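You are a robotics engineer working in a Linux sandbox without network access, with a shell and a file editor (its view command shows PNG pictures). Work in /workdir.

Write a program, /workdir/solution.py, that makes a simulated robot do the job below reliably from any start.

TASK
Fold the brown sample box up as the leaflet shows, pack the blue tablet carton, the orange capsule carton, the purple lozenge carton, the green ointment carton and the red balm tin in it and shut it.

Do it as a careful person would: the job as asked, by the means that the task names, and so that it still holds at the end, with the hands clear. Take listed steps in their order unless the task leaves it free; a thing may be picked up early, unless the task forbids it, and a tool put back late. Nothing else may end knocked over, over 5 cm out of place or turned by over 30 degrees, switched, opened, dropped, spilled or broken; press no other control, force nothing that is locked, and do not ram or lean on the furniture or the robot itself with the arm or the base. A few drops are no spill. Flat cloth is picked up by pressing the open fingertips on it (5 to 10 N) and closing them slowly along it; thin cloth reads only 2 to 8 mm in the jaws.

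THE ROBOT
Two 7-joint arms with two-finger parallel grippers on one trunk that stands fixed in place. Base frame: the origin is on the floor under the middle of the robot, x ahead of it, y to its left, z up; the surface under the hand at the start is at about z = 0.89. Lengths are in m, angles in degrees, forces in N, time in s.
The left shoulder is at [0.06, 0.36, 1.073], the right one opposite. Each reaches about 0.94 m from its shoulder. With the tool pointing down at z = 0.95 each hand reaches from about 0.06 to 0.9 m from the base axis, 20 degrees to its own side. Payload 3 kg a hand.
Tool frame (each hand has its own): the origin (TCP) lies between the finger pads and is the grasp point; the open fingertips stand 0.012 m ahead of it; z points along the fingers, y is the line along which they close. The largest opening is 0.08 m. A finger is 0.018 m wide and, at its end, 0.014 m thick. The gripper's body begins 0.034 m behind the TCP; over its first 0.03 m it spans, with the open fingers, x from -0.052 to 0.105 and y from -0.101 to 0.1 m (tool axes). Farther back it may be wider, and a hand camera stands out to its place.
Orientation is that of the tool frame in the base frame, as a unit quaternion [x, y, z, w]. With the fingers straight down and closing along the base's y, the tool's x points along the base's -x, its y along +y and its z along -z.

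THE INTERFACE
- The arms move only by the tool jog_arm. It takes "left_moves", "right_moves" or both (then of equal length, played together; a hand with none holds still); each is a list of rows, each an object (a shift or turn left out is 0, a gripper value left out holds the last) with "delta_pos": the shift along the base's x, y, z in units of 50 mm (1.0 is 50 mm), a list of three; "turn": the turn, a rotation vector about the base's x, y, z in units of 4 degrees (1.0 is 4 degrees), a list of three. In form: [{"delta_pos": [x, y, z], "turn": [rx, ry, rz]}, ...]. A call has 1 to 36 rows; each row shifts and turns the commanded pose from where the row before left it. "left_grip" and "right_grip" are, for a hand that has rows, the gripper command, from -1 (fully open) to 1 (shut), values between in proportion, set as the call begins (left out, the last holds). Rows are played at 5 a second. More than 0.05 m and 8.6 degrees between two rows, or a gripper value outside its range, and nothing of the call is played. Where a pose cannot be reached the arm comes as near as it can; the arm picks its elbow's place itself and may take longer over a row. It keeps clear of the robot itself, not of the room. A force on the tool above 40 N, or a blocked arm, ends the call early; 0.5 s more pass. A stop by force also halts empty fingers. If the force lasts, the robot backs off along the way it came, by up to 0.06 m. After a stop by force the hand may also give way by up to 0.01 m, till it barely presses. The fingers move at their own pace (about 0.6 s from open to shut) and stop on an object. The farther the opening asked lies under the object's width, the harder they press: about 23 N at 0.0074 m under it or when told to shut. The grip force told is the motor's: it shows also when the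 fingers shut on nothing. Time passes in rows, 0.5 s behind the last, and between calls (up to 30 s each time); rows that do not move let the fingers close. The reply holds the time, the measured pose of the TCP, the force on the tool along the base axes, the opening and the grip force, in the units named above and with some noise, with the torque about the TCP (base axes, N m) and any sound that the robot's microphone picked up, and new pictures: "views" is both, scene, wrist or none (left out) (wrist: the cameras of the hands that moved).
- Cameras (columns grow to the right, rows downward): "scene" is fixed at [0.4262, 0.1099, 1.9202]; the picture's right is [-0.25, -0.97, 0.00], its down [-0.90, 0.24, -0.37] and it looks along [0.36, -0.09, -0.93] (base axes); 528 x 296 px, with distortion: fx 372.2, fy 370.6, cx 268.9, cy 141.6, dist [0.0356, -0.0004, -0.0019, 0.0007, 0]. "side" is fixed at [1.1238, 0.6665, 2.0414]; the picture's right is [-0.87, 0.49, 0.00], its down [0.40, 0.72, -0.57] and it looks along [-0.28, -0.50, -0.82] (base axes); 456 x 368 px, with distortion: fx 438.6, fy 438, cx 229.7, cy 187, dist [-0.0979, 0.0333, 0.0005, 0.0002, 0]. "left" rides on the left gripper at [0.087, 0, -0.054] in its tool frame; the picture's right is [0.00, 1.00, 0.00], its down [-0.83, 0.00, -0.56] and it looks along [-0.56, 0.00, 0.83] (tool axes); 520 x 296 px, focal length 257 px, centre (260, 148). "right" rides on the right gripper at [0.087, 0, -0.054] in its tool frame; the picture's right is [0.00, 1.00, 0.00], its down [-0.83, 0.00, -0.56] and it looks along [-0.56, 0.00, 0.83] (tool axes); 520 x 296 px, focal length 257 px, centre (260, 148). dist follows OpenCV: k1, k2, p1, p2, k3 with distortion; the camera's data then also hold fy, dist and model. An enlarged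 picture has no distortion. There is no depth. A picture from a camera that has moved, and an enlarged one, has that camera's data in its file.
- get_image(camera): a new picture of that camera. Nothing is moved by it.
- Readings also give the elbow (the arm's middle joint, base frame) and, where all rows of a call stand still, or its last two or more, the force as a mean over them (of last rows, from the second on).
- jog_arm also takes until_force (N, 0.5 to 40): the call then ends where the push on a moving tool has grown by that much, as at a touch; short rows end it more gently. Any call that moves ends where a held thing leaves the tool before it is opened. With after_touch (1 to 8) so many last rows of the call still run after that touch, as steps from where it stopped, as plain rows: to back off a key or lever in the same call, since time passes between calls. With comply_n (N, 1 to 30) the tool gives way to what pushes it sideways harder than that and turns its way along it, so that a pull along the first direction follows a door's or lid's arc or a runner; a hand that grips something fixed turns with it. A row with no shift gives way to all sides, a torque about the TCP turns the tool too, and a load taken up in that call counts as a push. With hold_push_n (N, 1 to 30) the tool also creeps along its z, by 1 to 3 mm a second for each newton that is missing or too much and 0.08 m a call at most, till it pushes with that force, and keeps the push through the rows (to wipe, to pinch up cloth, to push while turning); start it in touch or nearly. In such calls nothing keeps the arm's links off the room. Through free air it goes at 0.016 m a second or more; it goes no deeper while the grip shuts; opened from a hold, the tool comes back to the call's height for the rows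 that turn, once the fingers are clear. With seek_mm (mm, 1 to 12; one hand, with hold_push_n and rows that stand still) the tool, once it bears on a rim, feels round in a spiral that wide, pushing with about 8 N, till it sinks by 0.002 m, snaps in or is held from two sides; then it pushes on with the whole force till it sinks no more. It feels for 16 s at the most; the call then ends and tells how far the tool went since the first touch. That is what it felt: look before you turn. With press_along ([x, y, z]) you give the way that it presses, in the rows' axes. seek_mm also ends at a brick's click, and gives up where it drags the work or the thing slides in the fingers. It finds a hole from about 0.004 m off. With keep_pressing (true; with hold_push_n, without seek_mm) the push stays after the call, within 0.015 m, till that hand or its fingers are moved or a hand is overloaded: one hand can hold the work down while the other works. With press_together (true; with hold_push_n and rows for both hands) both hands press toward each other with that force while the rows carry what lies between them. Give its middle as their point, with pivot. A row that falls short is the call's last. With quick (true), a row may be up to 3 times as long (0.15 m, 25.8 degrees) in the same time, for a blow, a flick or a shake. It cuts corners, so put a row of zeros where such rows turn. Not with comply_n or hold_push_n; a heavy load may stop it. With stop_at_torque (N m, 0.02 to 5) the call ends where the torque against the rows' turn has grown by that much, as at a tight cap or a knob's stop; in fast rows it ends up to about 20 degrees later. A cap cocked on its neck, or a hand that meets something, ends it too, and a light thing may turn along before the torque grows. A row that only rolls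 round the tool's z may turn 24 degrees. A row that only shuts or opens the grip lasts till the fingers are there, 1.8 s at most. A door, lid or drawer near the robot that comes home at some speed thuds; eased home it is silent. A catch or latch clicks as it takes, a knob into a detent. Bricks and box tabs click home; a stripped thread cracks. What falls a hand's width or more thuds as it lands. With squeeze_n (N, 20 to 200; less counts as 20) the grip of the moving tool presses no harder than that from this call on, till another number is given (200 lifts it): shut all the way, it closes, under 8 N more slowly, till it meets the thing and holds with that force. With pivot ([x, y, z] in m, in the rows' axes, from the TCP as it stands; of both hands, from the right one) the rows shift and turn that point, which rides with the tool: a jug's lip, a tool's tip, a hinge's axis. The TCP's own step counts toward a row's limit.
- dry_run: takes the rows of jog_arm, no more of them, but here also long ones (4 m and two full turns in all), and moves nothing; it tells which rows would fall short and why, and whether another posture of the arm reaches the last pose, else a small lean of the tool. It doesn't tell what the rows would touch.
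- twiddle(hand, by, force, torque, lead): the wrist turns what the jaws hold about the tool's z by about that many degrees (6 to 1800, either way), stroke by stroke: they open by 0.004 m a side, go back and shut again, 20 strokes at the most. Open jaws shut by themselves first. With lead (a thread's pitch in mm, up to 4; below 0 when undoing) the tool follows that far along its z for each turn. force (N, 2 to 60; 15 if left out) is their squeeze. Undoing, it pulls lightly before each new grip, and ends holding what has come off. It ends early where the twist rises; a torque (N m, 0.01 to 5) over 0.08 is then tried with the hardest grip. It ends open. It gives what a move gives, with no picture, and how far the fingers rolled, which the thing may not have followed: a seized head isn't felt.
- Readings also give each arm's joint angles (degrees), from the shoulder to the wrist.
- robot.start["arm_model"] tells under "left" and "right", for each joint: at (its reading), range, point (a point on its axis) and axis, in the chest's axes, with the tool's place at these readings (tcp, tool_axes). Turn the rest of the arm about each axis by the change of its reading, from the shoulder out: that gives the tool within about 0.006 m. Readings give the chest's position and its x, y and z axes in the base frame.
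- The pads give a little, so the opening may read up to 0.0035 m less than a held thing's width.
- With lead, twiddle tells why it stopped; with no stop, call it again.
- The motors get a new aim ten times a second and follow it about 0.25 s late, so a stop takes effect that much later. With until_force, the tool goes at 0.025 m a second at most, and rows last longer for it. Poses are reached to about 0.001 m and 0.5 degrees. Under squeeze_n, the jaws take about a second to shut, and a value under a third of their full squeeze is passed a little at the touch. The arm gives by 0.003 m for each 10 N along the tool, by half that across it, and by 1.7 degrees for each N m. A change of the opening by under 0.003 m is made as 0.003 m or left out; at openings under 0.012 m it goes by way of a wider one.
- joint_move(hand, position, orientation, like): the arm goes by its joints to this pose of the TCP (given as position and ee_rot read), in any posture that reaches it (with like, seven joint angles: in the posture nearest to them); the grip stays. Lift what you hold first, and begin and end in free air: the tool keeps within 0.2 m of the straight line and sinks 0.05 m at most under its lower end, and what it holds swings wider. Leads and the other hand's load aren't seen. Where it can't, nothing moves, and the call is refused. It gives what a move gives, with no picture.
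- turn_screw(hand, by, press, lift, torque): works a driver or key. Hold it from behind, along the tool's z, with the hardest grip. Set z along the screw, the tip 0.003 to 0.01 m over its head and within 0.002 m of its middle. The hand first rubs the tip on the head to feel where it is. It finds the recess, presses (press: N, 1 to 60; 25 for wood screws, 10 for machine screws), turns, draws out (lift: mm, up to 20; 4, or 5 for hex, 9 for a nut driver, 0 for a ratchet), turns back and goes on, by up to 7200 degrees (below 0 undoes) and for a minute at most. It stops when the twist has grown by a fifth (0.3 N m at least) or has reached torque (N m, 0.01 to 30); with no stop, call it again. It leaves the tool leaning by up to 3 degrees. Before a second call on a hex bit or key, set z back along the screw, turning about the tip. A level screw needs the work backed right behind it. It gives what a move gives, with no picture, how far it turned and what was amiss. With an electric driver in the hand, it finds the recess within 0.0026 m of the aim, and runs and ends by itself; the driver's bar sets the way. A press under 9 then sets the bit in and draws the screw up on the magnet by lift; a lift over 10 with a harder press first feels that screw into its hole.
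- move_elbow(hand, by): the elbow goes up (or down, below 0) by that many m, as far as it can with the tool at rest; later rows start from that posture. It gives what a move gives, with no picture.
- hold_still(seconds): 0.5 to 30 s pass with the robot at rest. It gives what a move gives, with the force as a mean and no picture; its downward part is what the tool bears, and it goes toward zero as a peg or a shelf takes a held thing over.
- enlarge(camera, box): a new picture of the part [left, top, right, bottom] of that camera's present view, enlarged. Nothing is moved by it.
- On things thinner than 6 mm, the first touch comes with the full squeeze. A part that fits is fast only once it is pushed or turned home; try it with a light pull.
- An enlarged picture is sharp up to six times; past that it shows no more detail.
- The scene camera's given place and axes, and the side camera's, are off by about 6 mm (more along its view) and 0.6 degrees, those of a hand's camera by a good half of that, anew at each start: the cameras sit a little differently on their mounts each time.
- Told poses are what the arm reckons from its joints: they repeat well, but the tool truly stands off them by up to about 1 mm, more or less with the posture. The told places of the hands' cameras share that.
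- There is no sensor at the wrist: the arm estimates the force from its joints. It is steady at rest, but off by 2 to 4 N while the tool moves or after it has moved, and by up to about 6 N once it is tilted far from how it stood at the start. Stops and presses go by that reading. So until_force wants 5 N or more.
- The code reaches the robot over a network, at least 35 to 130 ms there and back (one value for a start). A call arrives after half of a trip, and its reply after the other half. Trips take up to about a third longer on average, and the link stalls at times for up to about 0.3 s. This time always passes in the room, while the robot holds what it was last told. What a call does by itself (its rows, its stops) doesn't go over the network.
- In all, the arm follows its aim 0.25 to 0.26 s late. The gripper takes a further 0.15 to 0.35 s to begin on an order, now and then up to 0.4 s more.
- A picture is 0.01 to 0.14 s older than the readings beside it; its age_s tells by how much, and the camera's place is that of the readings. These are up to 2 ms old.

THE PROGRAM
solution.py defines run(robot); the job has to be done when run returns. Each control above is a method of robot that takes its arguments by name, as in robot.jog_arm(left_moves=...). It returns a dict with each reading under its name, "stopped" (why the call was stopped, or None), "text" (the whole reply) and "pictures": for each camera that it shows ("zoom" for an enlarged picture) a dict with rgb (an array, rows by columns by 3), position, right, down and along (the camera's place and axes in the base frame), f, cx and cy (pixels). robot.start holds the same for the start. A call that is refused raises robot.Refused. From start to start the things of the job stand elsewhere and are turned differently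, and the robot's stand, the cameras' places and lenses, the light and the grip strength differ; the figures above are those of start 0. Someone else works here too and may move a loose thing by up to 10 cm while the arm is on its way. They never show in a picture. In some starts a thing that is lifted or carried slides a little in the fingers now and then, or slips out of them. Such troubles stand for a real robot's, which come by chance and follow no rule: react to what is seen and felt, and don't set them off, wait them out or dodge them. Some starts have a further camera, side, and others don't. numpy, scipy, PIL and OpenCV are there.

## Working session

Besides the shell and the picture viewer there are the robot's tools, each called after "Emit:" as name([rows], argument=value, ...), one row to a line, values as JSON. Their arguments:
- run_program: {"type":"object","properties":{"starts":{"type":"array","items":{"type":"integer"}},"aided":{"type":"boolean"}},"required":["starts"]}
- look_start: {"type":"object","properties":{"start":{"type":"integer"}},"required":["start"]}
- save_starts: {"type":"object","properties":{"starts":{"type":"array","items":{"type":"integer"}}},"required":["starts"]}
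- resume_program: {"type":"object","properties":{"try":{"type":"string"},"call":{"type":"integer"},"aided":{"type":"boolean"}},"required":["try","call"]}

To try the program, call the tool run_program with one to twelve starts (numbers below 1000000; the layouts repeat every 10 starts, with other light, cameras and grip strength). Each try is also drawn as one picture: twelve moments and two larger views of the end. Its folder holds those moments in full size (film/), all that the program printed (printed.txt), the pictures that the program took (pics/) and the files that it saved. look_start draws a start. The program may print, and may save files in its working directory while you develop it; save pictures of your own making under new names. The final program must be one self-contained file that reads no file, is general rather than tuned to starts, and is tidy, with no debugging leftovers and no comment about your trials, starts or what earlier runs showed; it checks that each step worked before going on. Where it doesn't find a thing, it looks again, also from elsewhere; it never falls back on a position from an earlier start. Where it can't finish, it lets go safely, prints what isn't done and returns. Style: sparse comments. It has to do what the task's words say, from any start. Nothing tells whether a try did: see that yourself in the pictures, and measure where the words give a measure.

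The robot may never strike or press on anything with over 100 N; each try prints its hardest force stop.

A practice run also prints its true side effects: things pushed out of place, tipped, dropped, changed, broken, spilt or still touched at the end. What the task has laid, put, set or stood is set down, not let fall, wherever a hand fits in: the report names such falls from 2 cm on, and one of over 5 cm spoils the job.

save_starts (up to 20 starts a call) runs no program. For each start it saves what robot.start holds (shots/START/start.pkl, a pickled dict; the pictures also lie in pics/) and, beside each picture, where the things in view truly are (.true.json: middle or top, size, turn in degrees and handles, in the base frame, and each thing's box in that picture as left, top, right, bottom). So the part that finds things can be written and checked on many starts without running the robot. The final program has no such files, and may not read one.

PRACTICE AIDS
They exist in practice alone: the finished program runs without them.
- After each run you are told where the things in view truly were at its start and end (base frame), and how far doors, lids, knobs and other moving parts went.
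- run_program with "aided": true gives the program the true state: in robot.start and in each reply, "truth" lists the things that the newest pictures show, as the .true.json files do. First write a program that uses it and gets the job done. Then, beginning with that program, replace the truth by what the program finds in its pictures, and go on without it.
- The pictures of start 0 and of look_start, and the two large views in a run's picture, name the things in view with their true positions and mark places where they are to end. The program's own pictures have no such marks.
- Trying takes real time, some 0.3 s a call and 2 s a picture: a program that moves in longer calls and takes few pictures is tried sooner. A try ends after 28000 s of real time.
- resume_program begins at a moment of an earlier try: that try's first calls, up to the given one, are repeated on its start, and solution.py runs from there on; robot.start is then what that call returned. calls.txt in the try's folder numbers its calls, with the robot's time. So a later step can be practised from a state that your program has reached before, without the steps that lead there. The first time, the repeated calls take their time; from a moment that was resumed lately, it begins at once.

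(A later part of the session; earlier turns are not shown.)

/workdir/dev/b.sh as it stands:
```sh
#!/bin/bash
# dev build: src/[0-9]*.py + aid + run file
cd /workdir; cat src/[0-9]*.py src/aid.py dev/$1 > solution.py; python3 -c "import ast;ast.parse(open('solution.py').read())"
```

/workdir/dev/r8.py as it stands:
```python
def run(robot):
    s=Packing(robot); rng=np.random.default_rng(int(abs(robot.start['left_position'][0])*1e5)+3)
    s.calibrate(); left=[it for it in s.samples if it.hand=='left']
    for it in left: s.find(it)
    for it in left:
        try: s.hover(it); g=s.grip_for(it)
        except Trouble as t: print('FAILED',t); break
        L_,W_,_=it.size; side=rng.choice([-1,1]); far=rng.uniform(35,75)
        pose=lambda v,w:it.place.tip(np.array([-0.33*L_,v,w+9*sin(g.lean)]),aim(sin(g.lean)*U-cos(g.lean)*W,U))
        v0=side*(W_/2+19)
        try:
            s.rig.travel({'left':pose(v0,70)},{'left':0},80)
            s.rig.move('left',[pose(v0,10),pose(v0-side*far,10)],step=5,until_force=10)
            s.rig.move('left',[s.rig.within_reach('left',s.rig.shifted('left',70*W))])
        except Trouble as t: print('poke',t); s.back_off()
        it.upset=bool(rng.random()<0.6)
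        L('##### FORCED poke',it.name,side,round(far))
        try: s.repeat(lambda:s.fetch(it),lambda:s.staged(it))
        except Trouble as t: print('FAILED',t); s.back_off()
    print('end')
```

```bash
cd /workdir; cat src/50_fold.py
```

```text
# ------------------------------------------------------------------ folding

WORK = Place(0.62, 0.04, 0)
LID_WORK = Place(0.625, -0.08, 0)


def lid_axes(angle):
    """The lid's hinge, its direction and its outward normal when it has been pushed up by that angle."""
    back = min(angle * 0.92, 90)
    hinge = HALF_V * V + 1.5 * W + WALL * (cos(back) * V + sin(back) * W)
    return hinge, cos(angle) * V + sin(angle) * W, sin(angle) * V - cos(angle) * W


class Folding(Looking):
    def pressing(self, hand, pose, depth):
        """The pose pushed into the table; the arm gives outward under load, which is offset here."""
        p, R = pose
        return p - (W * depth + outward(hand, p) * 0.15 * max(depth, 0)) / 1000, R

    def press(self, hand, pose_at, force):
        """Press with about that force. Gives the depth that it took."""
        rig = self.rig
        rig.move(hand, [pose_at(-6)], step=20)
        free = rig.force(hand)[2]
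        rig.move(hand, [pose_at(9)], step=5)
        depth = np.clip(9 * force / max(rig.force(hand)[2] - free, 1), 9, 16)
        rig.move(hand, [pose_at(depth)], step=5)
        return depth

    def hold(self, spot, hand, pose, gap):
        """Bring the hand to its pose and pin the card down with the other one's fingertips."""
        helper, (u, v, R) = other(hand), spot

        def pinning(depth):
            return self.pressing(helper, self.box.tip(np.array([u, v, 2 + 9 * abs(R[2, 0])]), R), depth)

        waiting = np.maximum(pose[0], [-1, -1, TABLE + 0.1]), pose[1]
        self.approach({hand: waiting, helper: pinning(-40)}, {hand: gap, helper: 70})
        self.press(helper, pinning, 21)
        self.rig.move(hand, [pose])

    def let_go(self, hand):
        self.rig.move(hand, [self.rig.shifted(hand, 12 * W)], step=8)
        self.rig.move(hand, [self.rig.shifted(hand, 25 * W - 60 * self.rig.goal[hand][1][:, 2])])

    def pinch(self, hand, thickness):
        if abs(self.rig.grip(hand, 0) - thickness) > 0.4 * thickness + 0.6:
            raise Trouble('the wall is not between the fingers')

    def release(self, hand):
        self.rig.grip(hand, 30)
        self.rig.move(hand, [self.rig.shifted(hand, 60 * W)], step=20)

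    def slide(self, place):
        """Slide the box there by a wall that stands."""
        if self.box.angles['front'] > 70:
            held, thickness = (np.array([0, -70.5, 25]), aim(-W, -U)), 9.3
        else:
            held, thickness = (np.array([-HALF_U, -10, 25]), aim(-W, -V)), 2.7
        self.approach({'right': self.box.tip(held[0] + 45 * W, held[1])}, {'right': 38}, self.clearance())
        self.rig.move('right', [self.box.tip(*held)], step=20)
        self.pinch('right', thickness)
        self.rig.move('right', [place.tip(*held)], step=11, swing=2)
        self.box = self.box.at(place)
        self.release('right')

    def bring(self, place):
        self.repeat(lambda: self.slide(place), lambda: self.box.near(place, 25, 8))

    def fold_panel(self, name, hand, at, camera, over, spot):
        """Lift a flat panel by its edge, fold it over to the angle `over` and let the crease set."""
        rig, box = self.rig, self.box
        _, out, distance, _ = box.PANELS[name]
        length = WALL if 'side' in name else 40
        hinge = out * distance + at * abs(np.cross(out, W))
        heel_at = length + 4 - 80

        def rolled(roll):
            return aim(sin(roll) * out - cos(roll) * W, camera)

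        def across(roll):
            return cos(roll) * out + sin(roll) * W

        def heel(roll, gap, depth):
            mid = hinge + out * heel_at + W * (3 + max(0, 12 * sin(roll))) + across(roll) * gap / 2
            return self.pressing(hand, box.tip(mid, rolled(roll + 0.5 * (depth > 5))), depth)

        def toe(s, w, roll=-3):
            return box.tip(hinge + out * s + W * w - across(roll) * 40, rolled(roll))

        def face(angle, r):
            return np.array([r * cos(angle) + 1.5 * sin(angle), 1.5 + r * sin(angle) - 1.5 * cos(angle)])

        def span(angle):
            roll = 0
            for _ in range(12):
                d = face(angle, length) - [heel_at, 3 + max(0, 12 * sin(roll))]
                roll = np.degrees(np.arctan2(d[1], d[0])) - 0.25
            return roll, np.linalg.norm(d)

        passes = (7, 4.2, 37), (15, 10, 82)
        if box.angles[name] > 18:
            self.hold(spot, hand, toe(length + 7, length + 12), 80)
            passes = passes[1:]
        else:
            # One finger presses inside the crease, the other grips the cut edge, and the hand rolls.
            self.hold(spot, hand, heel(-1.8, 80, -30), 80)
            press = self.press(hand, lambda depth: heel(-1.8, 80, depth), 20)
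            rig.move(hand, [heel(-1.8, 74, press)], 62, squeeze_n=20)
            gap = rig.grip(hand, 62, 20) + 1
            error = (box.local(rig.pose(hand)[0]) - hinge) @ out + gap / 2 - length
            if gap < 64.5 or abs(error) > 6:
                raise Trouble(f'the edge of the {name} is not where it was seen')
            felt = hinge + out * error
            hinge, heel_at = hinge + out * (heel_at + 37 + gap / 2 - length), length - gap
            roll, gap = span(25)
            rig.move(hand, [heel(*span(a), press) for a in range(5, 26, 5)], gap - 7)
            rig.move(hand, [heel(roll, gap, 4), heel(roll, gap, -4)], step=6)
            rig.move(hand, [heel(roll, 76, -4)] * 2, 80)
            hinge = felt
            rig.sync(hand)
        # The edge now stands clear of the table, and the pad carries it on round.
        for start, below, stop in passes:
            rig.move(hand, [toe(length + 7, 14), toe(length + 6, face(start, length)[1] - below)], step=12)
            rig.move(hand, [toe(*face(a, length) - [3, below]) for a in np.arange(start, stop + 1, 5)], step=5)
        rig.move(hand, [toe(*face(a, length - 12)) for a in np.linspace(90, over, 10)], step=5)
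        rig.wait(10)
        rig.move(hand, [toe(*face(a, length - 12)) for a in np.linspace(over, 80, 6)]
                 + [toe(length / 2, length - 10), toe(length / 2, length + 25)], step=15)
        box.angles[name] = 0.61 * over - 6
        self.let_go(other(hand))

    def crease(self, name, least, *how):
        self.repeat(lambda: self.fold_panel(name, *how), lambda: self.box.angles[name] > least, name)

    def fold_sides(self):
        self.crease('near side', 70, 'right', 12, -V, 148, (25, 108, leaning('left', 25, -1)))
        self.bring(WORK)
        self.crease('far side', 70, 'left', -12, V, 148, (-25, -108, leaning('right', 25, -1)))

    def turn_ears(self, hand, ears):
        rig, box, end = self.rig, self.box, SIDE[hand]

        def swung(ear, angle, w=22):
            side = -1 if 'near' in ear else 1
            along = cos(angle) * end * V - sin(angle) * side * U
            return box.tip(np.array([side * HALF_U, end * 70.5, w]) + 41 * along, aim(-W, along))

        ears = [ear for ear in ears if box.angles[ear] < 75]
        self.hold((0, -end * 163 + 11, leaning(other(hand), 45)), hand, swung(ears[0], 0, 80), 44)
        for ear in ears:
            start = np.clip(box.angles[ear], 0, 50)
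            rig.travel({hand: swung(ear, start)}, {hand: 44 if start < 5 else 60}, clear=80)
            self.pinch(hand, 2.7)
            box.angles[ear] = max(start, 25)
            rig.move(hand, [swung(ear, a) for a in np.linspace(start, 144, 20)[1:]])
            rig.wait(10)
            if rig.opening(hand) < 1.2:
                raise Trouble(f'the {ear} slipped out')
            rig.move(hand, [swung(ear, a) for a in np.linspace(144, 85, 9)[1:]])
            rig.grip(hand, 20)
            box.angles[ear] = 85
            rig.move(hand, [rig.shifted(hand, 55 * W)], step=20)
        self.let_go(other(hand))

    def fold_ears(self):
        for hand, end in (('left', 'back'), ('right', 'front')):
            ears = f'near {end} ear', f'far {end} ear'
            self.bring(WORK)
            self.repeat(lambda: self.turn_ears(hand, ears), lambda: min(self.box.angles[ear] for ear in ears) > 75, *ears)

    def roll_front_wall(self):
        """Tip the box to get a finger under the front wall, roll that over the ears and pinch it home."""
        self.bring(WORK)
        rig, box = self.rig, self.box
        held = aim(-sin(20) * V - cos(20) * W, V)

        def holding(pitch, depth=0):
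            R = turn(U, -pitch)
            p = R @ np.array([-HALF_U, 20 - HALF_V, 27]) + HALF_V * V
            return self.pressing('left', box.tip(p, R @ held), depth)

        def low(v):
            return box.tip(np.array([-77, v, 9]), leaning('right', 50))

        def outside(u, wall, top, inner, r):
            p, angle = np.array([u, -HALF_V, 1.5]), 0
            for bend, length in ((wall, WALL), (top, 7), (inner, r)):
                angle += bend
                p = p + length * (sin(angle) * W - cos(angle) * V)
            return p, -sin(angle) * V - cos(angle) * W

        def pushing(angle, off=0):
            past = max(angle - 90, 0)
            p, back = outside(-77, angle - past, 0.75 * past, 0.25 * past, 33)
            R = leaning('right', 50)
            return box.tip(p + back * (1.5 + off + 9 * abs(back @ R[:, 0])), R)

        def astride(inner_pad):
            return box.tip(np.asarray(inner_pad) - 23 * V, aim(-W, -U))

        def nudging(wall, top, inner, off=0):
            p, back = outside(48, wall, top, inner, 38)
            return astride(p + back * (1.5 + off) - 14 * V)

        def propping(wall, tilt, gap, off=0):
            """The outer fingertip behind the wall, the inner one raised over its rolled edge."""
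            p, back = outside(48, wall, 0, 0, -16)
            R = aim(sin(tilt) * V - cos(tilt) * W, -U)
            return box.tip(p + 3 * back - off * V + gap / 2 * (cos(tilt) * V + sin(tilt) * W), R)

        self.approach({'left': holding(0, -42), 'right': low(-200)}, {'left': 36, 'right': 0}, clear=80)
        rig.move('left', [holding(0)], step=20)
        self.pinch('left', 2.7)
        if box.angles['front'] < 25:
            rig.move('left', [holding(a) for a in (3, 6, 9)])
            rig.move('right', [low(-164)], step=10)
            rig.go({'left': [holding(a) for a in (6, 3, 0)], 'right': [pushing(a) for a in (13, 17, 22)]})
        rig.move('left', [holding(0, 8)], step=4)
        if box.angles['inner'] < 25:
            rig.move('right', [pushing(a) for a in range(25, 201, 5)])
            box.angles.update(front=50, top=54, inner=5)
            rig.wait(6)
            rig.move('right', [pushing(a) for a in np.linspace(200, 80, 9)[1:]] + [pushing(80, 35)])
            rig.travel({'right': nudging(45, 45, 8, 12)}, {'right': 46}, clear=120)
            rig.move('right', [nudging(a, 50, 8) for a in range(45, 91, 5)], step=6)
            rig.move('right', [nudging(90, 65, 10), astride([48, -41, 52])], step=4)
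        else:
            rig.travel({'right': propping(45, 35, 64, 16)}, {'right': 64}, clear=120)
            rig.move('right', [propping(a, 35, 64) for a in range(45, 91, 5)], step=6)
            rig.move('right', [propping(90, 35, 41)] * 2 + [propping(90, a, 41) for a in range(30, -1, -5)], 41)
        box.angles.update(front=51, top=56, inner=52)
        self.lock_tabs()
        box.angles.update(front=90, top=90, inner=90)
        rig.move('left', [holding(0)], step=4)
        rig.go({h: [rig.goal[h]] for h in HANDS}, dict.fromkeys(HANDS, 30), squeeze_n=200)
        rig.go({h: [rig.shifted(h, 70 * W)] for h in HANDS}, step=20)

    def lock_tabs(self):
        """Swing the inner wall down between the fingers, then push it into the slots with a light grip."""
        rig = self.rig

        def astride(gap, w):
            return self.box.tip(np.array([48, gap / 2 - 77 + 1.5 * (gap < 12), w]), aim(-W, -U))

        rig.move('right', [astride(41, 32)], 41, step=4, squeeze_n=200)
        rig.clicks = 0
        for gap, w in ((40, 24), (36, 16), (33, 10.5), (29, 7), (23, 7)):
            rig.move('right', [astride(gap, w)] * 2, gap)
        for push in (14, 16, 18):
            rig.move('right', [astride(16, 7)] * 2, 16, squeeze_n=200)
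            rig.move('right', [astride(10, 7)] * 2, 0)
            rig.grip('right', 0, 20)
            rig.move('right', [astride(10, 7 - push)] * 2, step=2)
            rig.move('right', [astride(10, 6)], step=5)
            if rig.clicks >= 2:
                return
        raise Trouble('the tabs did not click into their slots')

    def seat_front_wall(self):
        def above(depth):
            return self.pressing('right', self.box.tip(np.array([0, -64, 50]), aim(-W, -V)), depth)

        self.box.angles.update(front=90, top=90, inner=90)
        self.approach({'right': above(-20)}, {'right': 70}, clear=80)
        self.rig.move('right', [above(-4), above(15)], step=4)
        self.rig.wait(1)
        self.rig.move('right', [above(-5), above(-40)], step=10)
        self.slide(LID_WORK)

    def fold_front_wall(self):
        def stands():
            return self.box.angles['front'] > 70

        self.repeat(lambda: self.seat_front_wall() if stands() else self.roll_front_wall(),
                    lambda: stands() and self.box.near(LID_WORK, 25, 8), 'front')

    def wall_grip(self, pitch=0, depth=0):
        """The right hand astride the front wall, with the box tipped toward it."""
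        R = turn(U, pitch)
        return self.pressing('right', self.box.tip(R @ np.array([-45, 5, 25]) - 75.5 * V, R @ aim(-W, -U)), depth)

    def hold_wall(self, pose, gap):
        """Bring the left hand to its pose and take the front wall with the right one."""
        self.approach({'right': self.wall_grip(0, -45), 'left': pose}, {'right': 36, 'left': gap}, self.clearance())
        self.rig.move('right', [self.wall_grip()], step=20)
        self.pinch('right', 9.3)

    def push_lid_up(self, place, seconds, fully):
        """Get a finger behind the lid and push it up; if `fully`, on till the back wall meets the sides."""
        rig, box = self.rig, self.box
        length, first = 138 if box.angles['flap'] > 25 else 177, max(box.lid() - 5, 16)

        def low(out):
            return box.tip(np.array([-45, 121 + length + out, 10]), leaning('left', 50))

        def behind(angle, down=0):
            """At the lid's edge, or that share of the way down to its hinge."""
            hinge, along, out = lid_axes(angle)
            R = leaning('left', 50 + 12 * down)
            inset = np.interp(angle, (13, 45), (6, 23))
            if angle < 40:
                return box.tip(hinge - 45 * U + length * along + 1.5 * out - 9 * R[:, 0] + inset * R[:, 2], R)
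            return box.tip(hinge - 45 * U + (length - inset) * (1 - down) * along + out * (1.5 + 9 * abs(out @ R[:, 0])), R)

        if first > 16:
            p, R = behind(first)
            self.hold_wall((p + 0.05 * box.axes[:, 1], R), 0)
        else:
            # Tipping the box lifts the lid's edge off the table.
            self.hold_wall(low(46), 0)
            rig.move('right', [self.wall_grip(a) for a in (2, 4, 6)])
            rig.move('left', [low(-5)], step=10)
            rig.go({'right': [self.wall_grip(a) for a in (4, 2, 0)], 'left': [behind(a) for a in (9, 11, 13)]})
        sliding = [behind(100, down) for down in np.linspace(0, 1, 15)] * fully
        rig.move('right', [self.wall_grip(0, 6)], step=3)
        rig.move('left', [behind(a) for a in np.arange(100, first, -3)[::-1]] + sliding, step=12)
        rig.wait(seconds)
        rig.move('left', sliding[::-2] + [behind(a) for a in range(96, 39, -4)])
        box.angles.update(back=49 if fully else 40, lid=max(box.angles['lid'], 9))
        rig.move('left', [rig.shifted('left', 70 * V)])
        rig.travel({'left': (np.array([0.55, 0.4, 1.12]), leaning('left', 30))}, clear=130)
        rig.move('right', [self.wall_grip()], step=3)
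        self.box = box.at(place)
        rig.move('right', [self.wall_grip()], step=10, swing=2)
        self.release('right')

    def press_lid_back(self):
        rig, box = self.rig, self.box

        def against(angle, off=0):
            hinge, along, out = lid_axes(angle)
            return box.tip(hinge + (45 + angle) * along - (1.5 + off + 9 * sin(angle)) * out, leaning('left', 0))

        self.hold_wall(against(box.lid(), 25), 70)
        rig.move('right', [self.wall_grip(0, 6)], step=3)
        rig.move('left', [against(a) for a in np.linspace(box.lid(), 4, 12)], step=10)
        rig.move('left', [against(0, -2)], step=2)
        rig.wait(12)
        box.angles.update(back=3, lid=1)
        rig.move('left', [against(0, 70)], step=10)
        rig.move('right', [self.wall_grip()], step=3)
        self.release('right')

    def fold_back_wall(self):
        self.repeat(lambda: self.push_lid_up(LID_WORK, 1, True), lambda: self.box.lid() > 30, 'back', 'lid')

    def fold_lid(self):
        """The flap and the wings need the table behind them, so the lid is laid back for them."""
        self.repeat(self.press_lid_back, lambda: self.box.lid() < 14, 'back', 'lid')
        self.bring(LID_WORK)
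        self.crease('flap', 40, 'left', 45, U, 100, (-60, 195, aim(U - W, U)))
        for name, u in (('near wing', 25), ('far wing', -25)):
            self.bring(LID_WORK)
            self.crease(name, 84, 'left', 223, V, 157, (u, 140, leaning('right', 25, -1)))
        self.bring(LID_WORK)
        self.repeat(lambda: self.push_lid_up(WORK, 7, False), lambda: self.box.lid() > 42, 'back', 'lid')

    def tuck_lid_in(self):
        """The left hand cups the lid and backs the box while the right one tucks the flap in."""
        rig, box, R = self.rig, self.box, leaning('right', 62)

        def ahead(v, w):
            """The right fingertips in front of the box, with their upper edge at v, w."""
            return box.tip(np.array([0, v, w]) - 9 * R[:, 0], R)

        def pinning(depth):
            return self.pressing('right', ahead(-70.5 + 18 * cos(62), 50 + 18 * sin(62)), depth)

        def cupping(angle, back=0):
            """One finger on the lid; late in the swing the other one holds the back wall upright."""
            tilt = np.interp(angle, (132, 155, 165, 180), (55, 33, 27, 17))
            forward = sin(tilt) * W - cos(tilt) * V
            hinge, along, out = lid_axes(angle)
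            # Sliding down the lid any later would drag the back wall away, and the wings would meet the ears.
            p = hinge + np.interp(angle, (75, 93), (115, 68)) * along
            p = p + out * (1.5 + 7 * abs(out @ forward)) - 43 * forward
            heel = (p - 36 * forward) @ V - HALF_V - 1.5
            p = p - along * np.interp(angle, (124, 132), (0, heel)) / min(along @ V, -0.5)
            return box.tip(p + back * V, aim(-sin(tilt) * V - cos(tilt) * W, -U))

        def tucking(lid, flap, give):
            hinge, along, _ = lid_axes(lid)
            _, down, out = lid_axes(lid + flap)
            p = hinge + (138 - give) * along + 1.5 * out
            p = p + 40 * down + 11 * R[:, 0] if lid + flap < 242 else p + 29 * down
            return ahead(*p[1:])

        self.approach({'right': ahead(-110, 90), 'left': cupping(52, back=45)}, {'right': 50, 'left': 72}, clear=130)
        rig.move('right', [pinning(-20)], step=20)
        self.press('right', pinning, 15)
        rig.move('left', [cupping(a) for a in range(51, 151, 3)], step=12)
        box.angles.update(back=50, lid=30)
        rig.wait(5)
        if rig.force('right')[2] < 8:
            raise Trouble('the box slid away under the lid')
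        rig.move('right', [pinning(-6)], step=4)
        rig.move('right', [ahead(-110, 78), tucking(156, 53, -20)], step=12)
        rig.move('left', [cupping(a) for a in range(152, 159, 2)])
        for flap, give in ((53, 0), (55, 4), (65, 5), (75, 5), (85, 5), (95, 5), (105, 5), (110, 5)):
            rig.move('right', [tucking(156.5, flap, give)], step=3)
        rig.go({'left': [cupping(a) for a in (160, 162, 164)],
                'right': [tucking(157.5, 110, 5), tucking(158.5, 109, 5), tucking(159.5, 108, 5)]})
        for a in (167, 170, 173):
            rig.move('left', [cupping(a)], step=2)
        for _ in range(3):
            rig.move('right', [rig.shifted('right', -5 * V)], step=2)
        rig.move('right', [ahead(-130, 80)], step=8)
        rig.move('left', [cupping(a) for a in (177, 180)], step=3)
        rig.wait(10)
        box.angles.update(back=88, lid=92, flap=88)
        rig.grip('left', 80)
        self.let_go('left')

    def close_lid(self):
        """A lid that lies low would be met at its edge and buckle, so it is pushed up first."""
        self.box.angles['flap'] = 52
        if self.box.lid() < 70:
            self.push_lid_up(WORK, 7, True)
            self.look('back', 'lid')
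        if self.box.lid() < 49:
            raise Trouble('the lid does not stay up')
        self.bring(WORK)
        self.tuck_lid_in()

    def shut_lid(self):
        self.repeat(self.close_lid, lambda: self.box.lid() > 174, 'back', 'lid', 'flap')
```

```bash
cd /workdir; cp -r src dev/src_074; dev/b.sh r8.py
```

```text
(no output)
```

Emit:
run_program(starts=[266,203,204,207,208,205], aided=true)

```text
start 266: the program ran to its end; ended at 212 s after 81 calls; force stops 0; side effects: none; picture: runs/074_start266/film.png
truly, at the start (base frame, m): brown sample box middle [0.678, 0.004, 0.891], turned 18.0 degrees; blue tablet carton middle [0.608, -0.306, 0.903], turned -108.0 degrees; brown sample box inside top [0.678, 0.006, 0.893], turned 18.0 degrees; orange capsule carton middle [0.679, -0.329, 0.903], turned -108.0 degrees; purple lozenge carton middle [0.937, 0.244, 0.903], turned 171.0 degrees; green ointment carton middle [0.924, 0.16, 0.904], turned 171.0 degrees; red balm tin middle [0.75, -0.353, 0.903], turned -108.0 degrees; steel sample tray middle [0.679, -0.329, 0.896], turned -108.0 degrees; brown sample box lid middle [0.621, 0.185, 0.891], turned to -0.0 degrees (shut 90.0, open 0.0); brown sample box back wall middle [0.649, 0.097, 0.891], turned to -0.0 degrees (shut 90.0, open 0.0); brown sample box left lid wing middle [0.516, 0.155, 0.891], turned to 0.0 degrees (shut 90.0, open 0.0); brown sample box left back ear middle [0.535, 0.061, 0.891], turned to 0.0 degrees (shut 90.0, open 0.0); brown sample box lid flap middle [0.595, 0.269, 0.891], turned to 0.0 degrees (shut 90.0, open 0.0); brown sample box right lid wing middle [0.725, 0.221, 0.891], turned to 0.0 degrees (shut 90.0, open 0.0); brown sample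 box right back ear middle [0.764, 0.133, 0.891], turned to 0.0 degrees (shut 90.0, open 0.0); brown sample box left front ear middle [0.594, -0.127, 0.891], turned to -0.0 degrees (shut 90.0, open 0.0)
truly, at the end (base frame, m): brown sample box middle [0.678, 0.004, 0.891], turned 18.0 degrees; blue tablet carton middle [0.608, -0.306, 0.903], turned -108.0 degrees; brown sample box inside top [0.678, 0.006, 0.893], turned 18.0 degrees; orange capsule carton middle [0.679, -0.329, 0.903], turned -108.0 degrees; purple lozenge carton middle [0.81, 0.541, 0.899], turned -178.0 degrees; green ointment carton middle [0.689, 0.44, 0.9], turned -180.0 degrees; red balm tin middle [0.75, -0.353, 0.903], turned -108.0 degrees; brown sample box lid flap middle [0.595, 0.269, 0.891], turned to 0.0 degrees (shut 90.0, open 0.0); brown sample box inner wall middle [0.724, -0.14, 0.891], turned to -0.0 degrees (shut 90.0, open 0.0); brown sample box wall top middle [0.716, -0.115, 0.891], turned to -0.0 degrees (shut 90.0, open 0.0); brown sample box front wall middle [0.708, -0.089, 0.891], turned to -0.0 degrees (shut 90.0, open 0.0); brown sample box lid middle [0.621, 0.185, 0.891], turned to -0.0 degrees (shut 90.0, open 0.0); steel sample tray middle [0.679, -0.329, 0.896], turned -108.0 degrees; brown sample box left front ear middle [0.594, -0.127, 0.891], turned to -0.0 degrees (shut 90.0, open 0.0); brown sample box right front ear middle [0.823, -0.055, 0.891], turned to -0.0 degrees (shut 90.0, open 0.0); brown sample box left lid wing middle [0.516, 0.155, 0.891], turned to 0.0 degrees (shut 90.0, open 0.0)
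truly, parts that move: brown sample box lid turns from 90 (shut) to 0 (open) degrees: -0 at the start, -0 to -0 on the way, -0 at the end; brown sample box back wall turns from 90 (shut) to 0 (open) degrees: -0 at the start, -0 to -0 on the way, -0 at the end; brown sample box left lid wing turns from 90 (shut) to 0 (open) degrees: 0 at the start, 0 to 0 on the way, 0 at the end; brown sample box left back ear turns from 90 (shut) to 0 (open) degrees: 0 at the start, 0 to 0 on the way, 0 at the end; brown sample box lid flap turns from 90 (shut) to 0 (open) degrees: 0 at the start, 0 to 0 on the way, 0 at the end; brown sample box right lid wing turns from 90 (shut) to 0 (open) degrees: 0 at the start, 0 to 0 on the way, 0 at the end; brown sample box right back ear turns from 90 (shut) to 0 (open) degrees: 0 at the start, 0 to 0 on the way, 0 at the end; brown sample box left front ear turns from 90 (shut) to 0 (open) degrees: -0 at the start, -0 to -0 on the way, -0 at the end
end

start 203: the program ran to its end; ended at 528 s after 218 calls; force stops 0; side effects: none; picture: runs/074_start203/film.png
truly, at the start (base frame, m): brown sample box middle [0.645, -0.008, 0.891], turned -19.0 degrees; blue tablet carton middle [0.614, -0.298, 0.903], turned -106.0 degrees; brown sample box inside top [0.646, -0.006, 0.893], turned -19.0 degrees; orange capsule carton middle [0.686, -0.318, 0.903], turned -106.0 degrees; purple lozenge carton middle [0.925, 0.254, 0.903], turned -158.0 degrees; green ointment carton middle [0.957, 0.175, 0.904], turned -158.0 degrees; red balm tin middle [0.758, -0.338, 0.903], turned -106.0 degrees; brown sample box left back ear middle [0.563, 0.123, 0.891], turned to 0.0 degrees (shut 90.0, open 0.0); brown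 sample box left lid wing middle [0.603, 0.211, 0.891], turned to 0.0 degrees (shut 90.0, open 0.0); brown sample box left side middle [0.531, 0.031, 0.891], turned to 0.0 degrees (shut 90.0, open 0.0); brown sample box back wall middle [0.677, 0.085, 0.891], turned to -0.0 degrees (shut 90.0, open 0.0); brown sample box lid middle [0.706, 0.172, 0.891], turned to -0.0 degrees (shut 90.0, open 0.0); steel sample tray middle [0.686, -0.318, 0.896], turned -106.0 degrees; brown sample box lid flap middle [0.735, 0.256, 0.891], turned to 0.0 degrees (shut 90.0, open 0.0); brown sample box left front ear middle [0.499, -0.064, 0.891], turned to -0.0 degrees (shut 90.0, open 0.0); brown sample box inner wall middle [0.597, -0.151, 0.891], turned to -0.0 degrees (shut 90.0, open 0.0)
truly, at the end (base frame, m): brown sample box middle [0.645, -0.005, 0.892], turned -19.0 degrees; blue tablet carton middle [0.614, -0.298, 0.903], turned -106.0 degrees; brown sample box inside top [0.646, -0.003, 0.893], turned -19.0 degrees; orange capsule carton middle [0.686, -0.318, 0.903], turned -106.0 degrees; purple lozenge carton middle [0.813, 0.538, 0.899], turned 179.0 degrees; green ointment carton middle [0.693, 0.438, 0.9], turned 179.0 degrees; red balm tin middle [0.758, -0.338, 0.903], turned -106.0 degrees; brown sample box lid flap middle [0.734, 0.259, 0.892], turned to 0.0 degrees (shut 90.0, open 0.0); brown sample box inner wall middle [0.597, -0.148, 0.892], turned to -0.0 degrees (shut 90.0, open 0.0); brown sample box wall top middle [0.605, -0.123, 0.892], turned to -0.0 degrees (shut 90.0, open 0.0); brown sample box front wall middle [0.614, -0.098, 0.892], turned to 0.0 degrees (shut 90.0, open 0.0); brown sample box lid middle [0.706, 0.175, 0.892], turned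 to -0.0 degrees (shut 90.0, open 0.0); brown sample box right front ear middle [0.727, -0.138, 0.892], turned to 0.0 degrees (shut 90.0, open 0.0); brown sample box left front ear middle [0.499, -0.061, 0.892], turned to 0.0 degrees (shut 90.0, open 0.0); steel sample tray middle [0.686, -0.318, 0.896], turned -106.0 degrees; brown sample box left lid wing middle [0.603, 0.213, 0.892], turned to 0.0 degrees (shut 90.0, open 0.0)
truly, parts that move: brown sample box left back ear turns from 90 (shut) to 0 (open) degrees: 0 at the start, 0 to 0 on the way, 0 at the end; brown sample box left lid wing turns from 90 (shut) to 0 (open) degrees: 0 at the start, 0 to 0 on the way, 0 at the end; brown sample box left side turns from 90 (shut) to 0 (open) degrees: 0 at the start, 0 to 0 on the way, 0 at the end; brown sample box back wall turns from 90 (shut) to 0 (open) degrees: -0 at the start, -0 to -0 on the way, -0 at the end; brown sample box lid turns from 90 (shut) to 0 (open) degrees: -0 at the start, -0 to -0 on the way, -0 at the end; brown sample box lid flap turns from 90 (shut) to 0 (open) degrees: 0 at the start, 0 to 0 on the way, 0 at the end; brown sample box left front ear turns from 90 (shut) to 0 (open) degrees: -0 at the start, -0 to -0 on the way, 0 at the end; brown sample box inner wall turns from 90 (shut) to 0 (open) degrees: -0 at the start, -0 to -0 on the way, -0 at the end
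Trying again: the purple lozenge carton is not between the fingers
Trying again: the purple lozenge carton is not between the fingers
Trying again: the purple lozenge carton is not between the fingers
Trying again: the purple lozenge carton is not between the fingers
Trying again: the purple lozenge carton is not between the fingers
Trying again: the purple lozenge carton is not between the fingers
Trying again: the purple lozenge carton is not between the fingers
Trying again: the purple lozenge carton is not between the fingers
poke the arm does not reach that far
end

start 204: the program ran to its end; ended at 528 s after 211 calls; force stops 0; side effects: none; picture: runs/074_start204/film.png
truly, at the start (base frame, m): brown sample box middle [0.714, -0.026, 0.891], turned 11.0 degrees; blue tablet carton middle [0.614, -0.344, 0.903], turned -86.0 degrees; brown sample box inside top [0.714, -0.025, 0.893], turned 11.0 degrees; orange capsule carton middle [0.689, -0.34, 0.903], turned -86.0 degrees; purple lozenge carton middle [0.937, 0.291, 0.903], turned -156.0 degrees; green ointment carton middle [0.971, 0.213, 0.904], turned -156.0 degrees; red balm tin middle [0.764, -0.335, 0.903], turned -86.0 degrees; brown sample box lid flap middle [0.662, 0.247, 0.891], turned to 0.0 degrees (shut 90.0, open 0.0); brown sample box lid middle [0.679, 0.161, 0.891], turned to -0.0 degrees (shut 90.0, open 0.0); brown sample box left lid wing middle [0.57, 0.143, 0.891], turned to 0.0 degrees (shut 90.0, open 0.0); brown sample box back wall middle [0.696, 0.07, 0.891], turned to -0.0 degrees (shut 90.0, open 0.0); brown sample box left front ear middle [0.614, -0.147, 0.891], turned to -0.0 degrees (shut 90.0, open 0.0); steel sample tray middle [0.689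, -0.34, 0.896], turned -86.0 degrees; brown sample box right lid wing middle [0.786, 0.184, 0.891], turned to 0.0 degrees (shut 90.0, open 0.0); brown sample box left back ear middle [0.578, 0.047, 0.891], turned to 0.0 degrees (shut 90.0, open 0.0); brown sample box right back ear middle [0.814, 0.091, 0.891], turned to 0.0 degrees (shut 90.0, open 0.0)
truly, at the end (base frame, m): brown sample box middle [0.714, -0.026, 0.891], turned 11.0 degrees; blue tablet carton middle [0.614, -0.344, 0.903], turned -86.0 degrees; brown sample box inside top [0.714, -0.025, 0.893], turned 11.0 degrees; orange capsule carton middle [0.689, -0.34, 0.903], turned -86.0 degrees; purple lozenge carton middle [0.968, 0.264, 0.903], turned -125.0 degrees; green ointment carton middle [0.688, 0.441, 0.9], turned 180.0 degrees; brown sample box lid flap middle [0.662, 0.247, 0.891], turned to 0.0 degrees (shut 90.0, open 0.0); brown sample box inner wall middle [0.742, -0.175, 0.891], turned to -0.0 degrees (shut 90.0, open 0.0); brown sample box wall top middle [0.737, -0.149, 0.891], turned to -0.0 degrees (shut 90.0, open 0.0); brown sample box front wall middle [0.732, -0.122, 0.891], turned to -0.0 degrees (shut 90.0, open 0.0); steel sample tray middle [0.689, -0.34, 0.896], turned -86.0 degrees; brown sample box lid middle [0.679, 0.161, 0.891], turned to -0.0 degrees (shut 90.0, open 0.0); brown sample box left front ear middle [0.614, -0.147, 0.891], turned to -0.0 degrees (shut 90.0, open 0.0); brown sample box right front ear middle [0.85, -0.102, 0.891], turned to -0.0 degrees (shut 90.0, open 0.0); brown sample box right lid wing middle [0.786, 0.184, 0.891], turned to 0.0 degrees (shut 90.0, open 0.0); brown sample box left lid wing middle [0.57, 0.143, 0.891], turned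 to 0.0 degrees (shut 90.0, open 0.0)
truly, parts that move: brown sample box lid flap turns from 90 (shut) to 0 (open) degrees: 0 at the start, 0 to 0 on the way, 0 at the end; brown sample box lid turns from 90 (shut) to 0 (open) degrees: -0 at the start, -0 to -0 on the way, -0 at the end; brown sample box left lid wing turns from 90 (shut) to 0 (open) degrees: 0 at the start, 0 to 0 on the way, 0 at the end; brown sample box back wall turns from 90 (shut) to 0 (open) degrees: -0 at the start, -0 to -0 on the way, -0 at the end; brown sample box left front ear turns from 90 (shut) to 0 (open) degrees: -0 at the start, -0 to -0 on the way, -0 at the end; brown sample box right lid wing turns from 90 (shut) to 0 (open) degrees: 0 at the start, 0 to 0 on the way, 0 at the end; brown sample box left back ear turns from 90 (shut) to 0 (open) degrees: 0 at the start, 0 to 0 on the way, 0 at the end; brown sample box right back ear turns from 90 (shut) to 0 (open) degrees: 0 at the start, 0 to 0 on the way, 0 at the end
Trying again: the purple lozenge carton is not between the fingers
Trying again: the purple lozenge carton is not between the fingers
Trying again: the purple lozenge carton is not between the fingers
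Trying again: the purple lozenge carton is not between the fingers
Trying again: the purple lozenge carton is not between the fingers
Trying again: the purple lozenge carton is not between the fingers
Trying again: the purple lozenge carton is not between the fingers
Trying again: the purple lozenge carton is not between the fingers
Trying again: the purple lozenge carton is not between the fingers
FAILED it did not work in 9 tries
poke the arm does not reach that far
end

start 207: the program ran to its end; ended at 423 s after 176 calls; force stops 0; side effects: none; picture: runs/074_start207/film.png
truly, at the start (base frame, m): brown sample box middle [0.67, -0.039, 0.891], turned -13.0 degrees; blue tablet carton middle [0.643, -0.346, 0.903], turned -79.0 degrees; brown sample box inside top [0.671, -0.038, 0.893], turned -13.0 degrees; orange capsule carton middle [0.716, -0.332, 0.903], turned -79.0 degrees; purple lozenge carton middle [0.979, 0.236, 0.903], turned 159.0 degrees; green ointment carton middle [0.948, 0.157, 0.904], turned 159.0 degrees; red balm tin middle [0.79, -0.318, 0.903], turned -79.0 degrees; brown sample box left lid wing middle [0.608, 0.174, 0.891], turned to 0.0 degrees (shut 90.0, open 0.0); brown sample box lid flap middle [0.735, 0.231, 0.891], turned to 0.0 degrees (shut 90.0, open 0.0); brown sample box lid middle [0.714, 0.146, 0.891], turned to -0.0 degrees (shut 90.0, open 0.0); brown sample box left back ear middle [0.576, 0.083, 0.891], turned to 0.0 degrees (shut 90.0, open 0.0); brown sample box back wall middle [0.693, 0.056, 0.891], turned to -0.0 degrees (shut 90.0, open 0.0); brown sample box inner wall middle [0.636, -0.186, 0.891], turned to -0.0 degrees (shut 90.0, open 0.0); steel sample tray middle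 [0.716, -0.332, 0.896], turned -79.0 degrees; brown sample box right lid wing middle [0.822, 0.123, 0.891], turned to 0.0 degrees (shut 90.0, open 0.0); brown sample box wall top middle [0.642, -0.161, 0.891], turned to -0.0 degrees (shut 90.0, open 0.0)
truly, at the end (base frame, m): brown sample box middle [0.67, -0.039, 0.891], turned -13.0 degrees; blue tablet carton middle [0.643, -0.346, 0.903], turned -79.0 degrees; brown sample box inside top [0.671, -0.038, 0.893], turned -13.0 degrees; orange capsule carton middle [0.716, -0.332, 0.903], turned -79.0 degrees; purple lozenge carton middle [0.801, 0.54, 0.899], turned 179.0 degrees; green ointment carton middle [0.691, 0.441, 0.9], turned 180.0 degrees; red balm tin middle [0.79, -0.318, 0.903], turned -79.0 degrees; brown sample box lid flap middle [0.735, 0.231, 0.891], turned to 0.0 degrees (shut 90.0, open 0.0); brown sample box inner wall middle [0.636, -0.186, 0.891], turned to -0.0 degrees (shut 90.0, open 0.0); brown sample box wall top middle [0.642, -0.161, 0.891], turned to -0.0 degrees (shut 90.0, open 0.0); brown sample box front wall middle [0.648, -0.135, 0.891], turned to -0.0 degrees (shut 90.0, open 0.0); brown sample box lid middle [0.714, 0.146, 0.891], turned to -0.0 degrees (shut 90.0, open 0.0); steel sample tray middle [0.716, -0.332, 0.896], turned -79.0 degrees; brown sample box left front ear middle [0.531, -0.109, 0.891], turned to -0.0 degrees (shut 90.0, open 0.0); brown sample box right front ear middle [0.764, -0.164, 0.891], turned to -0.0 degrees (shut 90.0, open 0.0); brown sample box left lid wing middle [0.608, 0.174, 0.891], turned to 0.0 degrees (shut 90.0, open 0.0)
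truly, parts that move: brown sample box left lid wing turns from 90 (shut) to 0 (open) degrees: 0 at the start, 0 to 0 on the way, 0 at the end; brown sample box lid flap turns from 90 (shut) to 0 (open) degrees: 0 at the start, 0 to 0 on the way, 0 at the end; brown sample box lid turns from 90 (shut) to 0 (open) degrees: -0 at the start, -0 to -0 on the way, -0 at the end; brown sample box left back ear turns from 90 (shut) to 0 (open) degrees: 0 at the start, 0 to 0 on the way, 0 at the end; brown sample box back wall turns from 90 (shut) to 0 (open) degrees: -0 at the start, -0 to -0 on the way, -0 at the end; brown sample box inner wall turns from 90 (shut) to 0 (open) degrees: -0 at the start, -0 to -0 on the way, -0 at the end; brown sample box right lid wing turns from 90 (shut) to 0 (open) degrees: 0 at the start, 0 to 0 on the way, 0 at the end; brown sample box wall top turns from 90 (shut) to 0 (open) degrees: -0 at the start, -0 to -0 on the way, -0 at the end
Trying again: the purple lozenge carton is not between the fingers
Trying again: the purple lozenge carton is not between the fingers
Trying again: the purple lozenge carton is not between the fingers
Trying again: the purple lozenge carton is not between the fingers
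Trying again: the purple lozenge carton is not between the fingers
end

start 208: the program ran to its end; ended at 344 s after 161 calls; force stops 0; side effects: none; picture: runs/074_start208/film.png
truly, at the start (base frame, m): brown sample box middle [0.654, -0.016, 0.891], turned 1.0 degrees; blue tablet carton middle [0.626, -0.308, 0.903], turned -94.0 degrees; brown sample box inside top [0.654, -0.014, 0.893], turned 1.0 degrees; orange capsule carton middle [0.701, -0.313, 0.903], turned -94.0 degrees; purple lozenge carton middle [0.971, 0.202, 0.903], turned 170.0 degrees; green ointment carton middle [0.957, 0.119, 0.904], turned 170.0 degrees; red balm tin middle [0.776, -0.318, 0.903], turned -94.0 degrees; brown sample box lid middle [0.649, 0.174, 0.891], turned to -0.0 degrees (shut 90.0, open 0.0); steel sample tray middle [0.701, -0.313, 0.896], turned -94.0 degrees; brown sample box left lid wing middle [0.539, 0.175, 0.891], turned to 0.0 degrees (shut 90.0, open 0.0); brown sample box lid flap middle [0.647, 0.262, 0.891], turned to 0.0 degrees (shut 90.0, open 0.0); brown sample box inner wall middle [0.657, -0.167, 0.891], turned to -0.0 degrees (shut 90.0, open 0.0); brown sample box back wall middle [0.651, 0.082, 0.891], turned to -0.0 degrees (shut 90.0, open 0.0); brown sample box wall top middle [0.657, -0.141, 0.891], turned to -0.0 degrees (shut 90.0, open 0.0); brown sample box left back ear middle [0.532, 0.078, 0.891], turned to 0.0 degrees (shut 90.0, open 0.0); brown sample box right lid wing middle [0.759, 0.18, 0.891], turned to 0.0 degrees (shut 90.0, open 0.0)
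truly, at the end (base frame, m): brown sample box middle [0.654, -0.016, 0.891], turned 1.0 degrees; blue tablet carton middle [0.626, -0.308, 0.903], turned -94.0 degrees; brown sample box inside top [0.654, -0.014, 0.893], turned 1.0 degrees; orange capsule carton middle [0.701, -0.313, 0.903], turned -94.0 degrees; purple lozenge carton middle [1.016, 0.244, 0.903], turned 122.0 degrees; green ointment carton middle [0.699, 0.441, 0.9], turned -180.0 degrees; red balm tin middle [0.776, -0.318, 0.903], turned -94.0 degrees; brown sample box lid flap middle [0.647, 0.262, 0.891], turned to 0.0 degrees (shut 90.0, open 0.0); brown sample box inner wall middle [0.657, -0.167, 0.891], turned to -0.0 degrees (shut 90.0, open 0.0); brown sample box wall top middle [0.657, -0.141, 0.891], turned to -0.0 degrees (shut 90.0, open 0.0); brown sample box front wall middle [0.656, -0.114, 0.891], turned to -0.0 degrees (shut 90.0, open 0.0); steel sample tray middle [0.701, -0.313, 0.896], turned -94.0 degrees; brown sample box lid middle [0.649, 0.174, 0.891], turned to -0.0 degrees (shut 90.0, open 0.0); brown sample box left front ear middle [0.536, -0.119, 0.891], turned to -0.0 degrees (shut 90.0, open 0.0); brown sample box right front ear middle [0.776, -0.113, 0.891], turned to -0.0 degrees (shut 90.0, open 0.0); brown sample box left lid wing middle [0.539, 0.175, 0.891], turned to 0.0 degrees (shut 90.0, open 0.0)
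truly, parts that move: brown sample box lid turns from 90 (shut) to 0 (open) degrees: -0 at the start, -0 to -0 on the way, -0 at the end; brown sample box left lid wing turns from 90 (shut) to 0 (open) degrees: 0 at the start, 0 to 0 on the way, 0 at the end; brown sample box lid flap turns from 90 (shut) to 0 (open) degrees: 0 at the start, 0 to 0 on the way, 0 at the end; brown sample box inner wall turns from 90 (shut) to 0 (open) degrees: -0 at the start, -0 to -0 on the way, -0 at the end; brown sample box back wall turns from 90 (shut) to 0 (open) degrees: -0 at the start, -0 to -0 on the way, -0 at the end; brown sample box wall top turns from 90 (shut) to 0 (open) degrees: -0 at the start, -0 to -0 on the way, -0 at the end; brown sample box left back ear turns from 90 (shut) to 0 (open) degrees: 0 at the start, 0 to 0 on the way, 0 at the end; brown sample box right lid wing turns from 90 (shut) to 0 (open) degrees: 0 at the start, 0 to 0 on the way, 0 at the end
Trying again: the purple lozenge carton is not between the fingers
Trying again: the purple lozenge carton is out of reach
Trying again: the purple lozenge carton is out of reach
Trying again: the purple lozenge carton is out of reach
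Trying again: the purple lozenge carton is out of reach
Trying again: the purple lozenge carton is out of reach
Trying again: the purple lozenge carton is out of reach
Trying again: the purple lozenge carton is out of reach
Trying again: the purple lozenge carton is out of reach
FAILED it did not work in 9 tries
end

start 205: the program ran to its end; ended at 179 s after 75 calls; force stops 0; side effects: none; picture: runs/074_start205/film.png
truly, at the start (base frame, m): brown sample box middle [0.671, -0.022, 0.891], turned 12.0 degrees; blue tablet carton middle [0.62, -0.293, 0.903], turned -108.0 degrees; brown sample box inside top [0.67, -0.02, 0.893], turned 12.0 degrees; orange capsule carton middle [0.691, -0.316, 0.903], turned -108.0 degrees; purple lozenge carton middle [0.917, 0.295, 0.903], turned -171.0 degrees; green ointment carton middle [0.929, 0.211, 0.904], turned -171.0 degrees; red balm tin middle [0.763, -0.339, 0.903], turned -108.0 degrees; brown sample box lid middle [0.633, 0.165, 0.891], turned to -0.0 degrees (shut 90.0, open 0.0); brown sample box lid flap middle [0.615, 0.251, 0.891], turned to 0.0 degrees (shut 90.0, open 0.0); brown sample box back wall middle [0.651, 0.074, 0.891], turned to -0.0 degrees (shut 90.0, open 0.0); brown sample box left lid wing middle [0.524, 0.146, 0.891], turned to 0.0 degrees (shut 90.0, open 0.0); brown sample box right lid wing middle [0.74, 0.19, 0.891], turned to 0.0 degrees (shut 90.0, open 0.0); brown sample box left back ear middle [0.534, 0.049, 0.891], turned to 0.0 degrees (shut 90.0, open 0.0); brown sample box right back ear middle [0.769, 0.098, 0.891], turned to 0.0 degrees (shut 90.0, open 0.0); brown sample box left side middle [0.553, -0.046, 0.891], turned to 0.0 degrees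 (shut 90.0, open 0.0); steel sample tray middle [0.691, -0.316, 0.896], turned -108.0 degrees
truly, at the end (base frame, m): brown sample box middle [0.671, -0.022, 0.891], turned 12.0 degrees; blue tablet carton middle [0.62, -0.293, 0.903], turned -108.0 degrees; brown sample box inside top [0.67, -0.02, 0.893], turned 12.0 degrees; orange capsule carton middle [0.691, -0.316, 0.903], turned -108.0 degrees; purple lozenge carton middle [0.803, 0.541, 0.899], turned 180.0 degrees; green ointment carton middle [0.692, 0.441, 0.9], turned 179.0 degrees; red balm tin middle [0.763, -0.339, 0.903], turned -108.0 degrees; brown sample box lid flap middle [0.615, 0.251, 0.891], turned to 0.0 degrees (shut 90.0, open 0.0); brown sample box inner wall middle [0.701, -0.17, 0.891], turned to -0.0 degrees (shut 90.0, open 0.0); brown sample box wall top middle [0.696, -0.144, 0.891], turned to -0.0 degrees (shut 90.0, open 0.0); steel sample tray middle [0.691, -0.316, 0.896], turned -108.0 degrees; brown sample box front wall middle [0.69, -0.118, 0.891], turned to -0.0 degrees (shut 90.0, open 0.0); brown sample box lid middle [0.633, 0.165, 0.891], turned to -0.0 degrees (shut 90.0, open 0.0); brown sample box right front ear middle [0.808, -0.096, 0.891], turned to -0.0 degrees (shut 90.0, open 0.0); brown sample box left front ear middle [0.573, -0.144, 0.891], turned to -0.0 degrees (shut 90.0, open 0.0); brown sample box left lid wing middle [0.524, 0.146, 0.891], turned to 0.0 degrees (shut 90.0, open 0.0)
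truly, parts that move: brown sample box lid turns from 90 (shut) to 0 (open) degrees: -0 at the start, -0 to -0 on the way, -0 at the end; brown sample box lid flap turns from 90 (shut) to 0 (open) degrees: 0 at the start, 0 to 0 on the way, 0 at the end; brown sample box back wall turns from 90 (shut) to 0 (open) degrees: -0 at the start, -0 to -0 on the way, -0 at the end; brown sample box left lid wing turns from 90 (shut) to 0 (open) degrees: 0 at the start, 0 to 0 on the way, 0 at the end; brown sample box right lid wing turns from 90 (shut) to 0 (open) degrees: 0 at the start, 0 to 0 on the way, 0 at the end; brown sample box left back ear turns from 90 (shut) to 0 (open) degrees: 0 at the start, 0 to 0 on the way, 0 at the end; brown sample box right back ear turns from 90 (shut) to 0 (open) degrees: 0 at the start, 0 to 0 on the way, 0 at the end; brown sample box left side turns from 90 (shut) to 0 (open) degrees: 0 at the start, 0 to 0 on the way, 0 at the end
end
```

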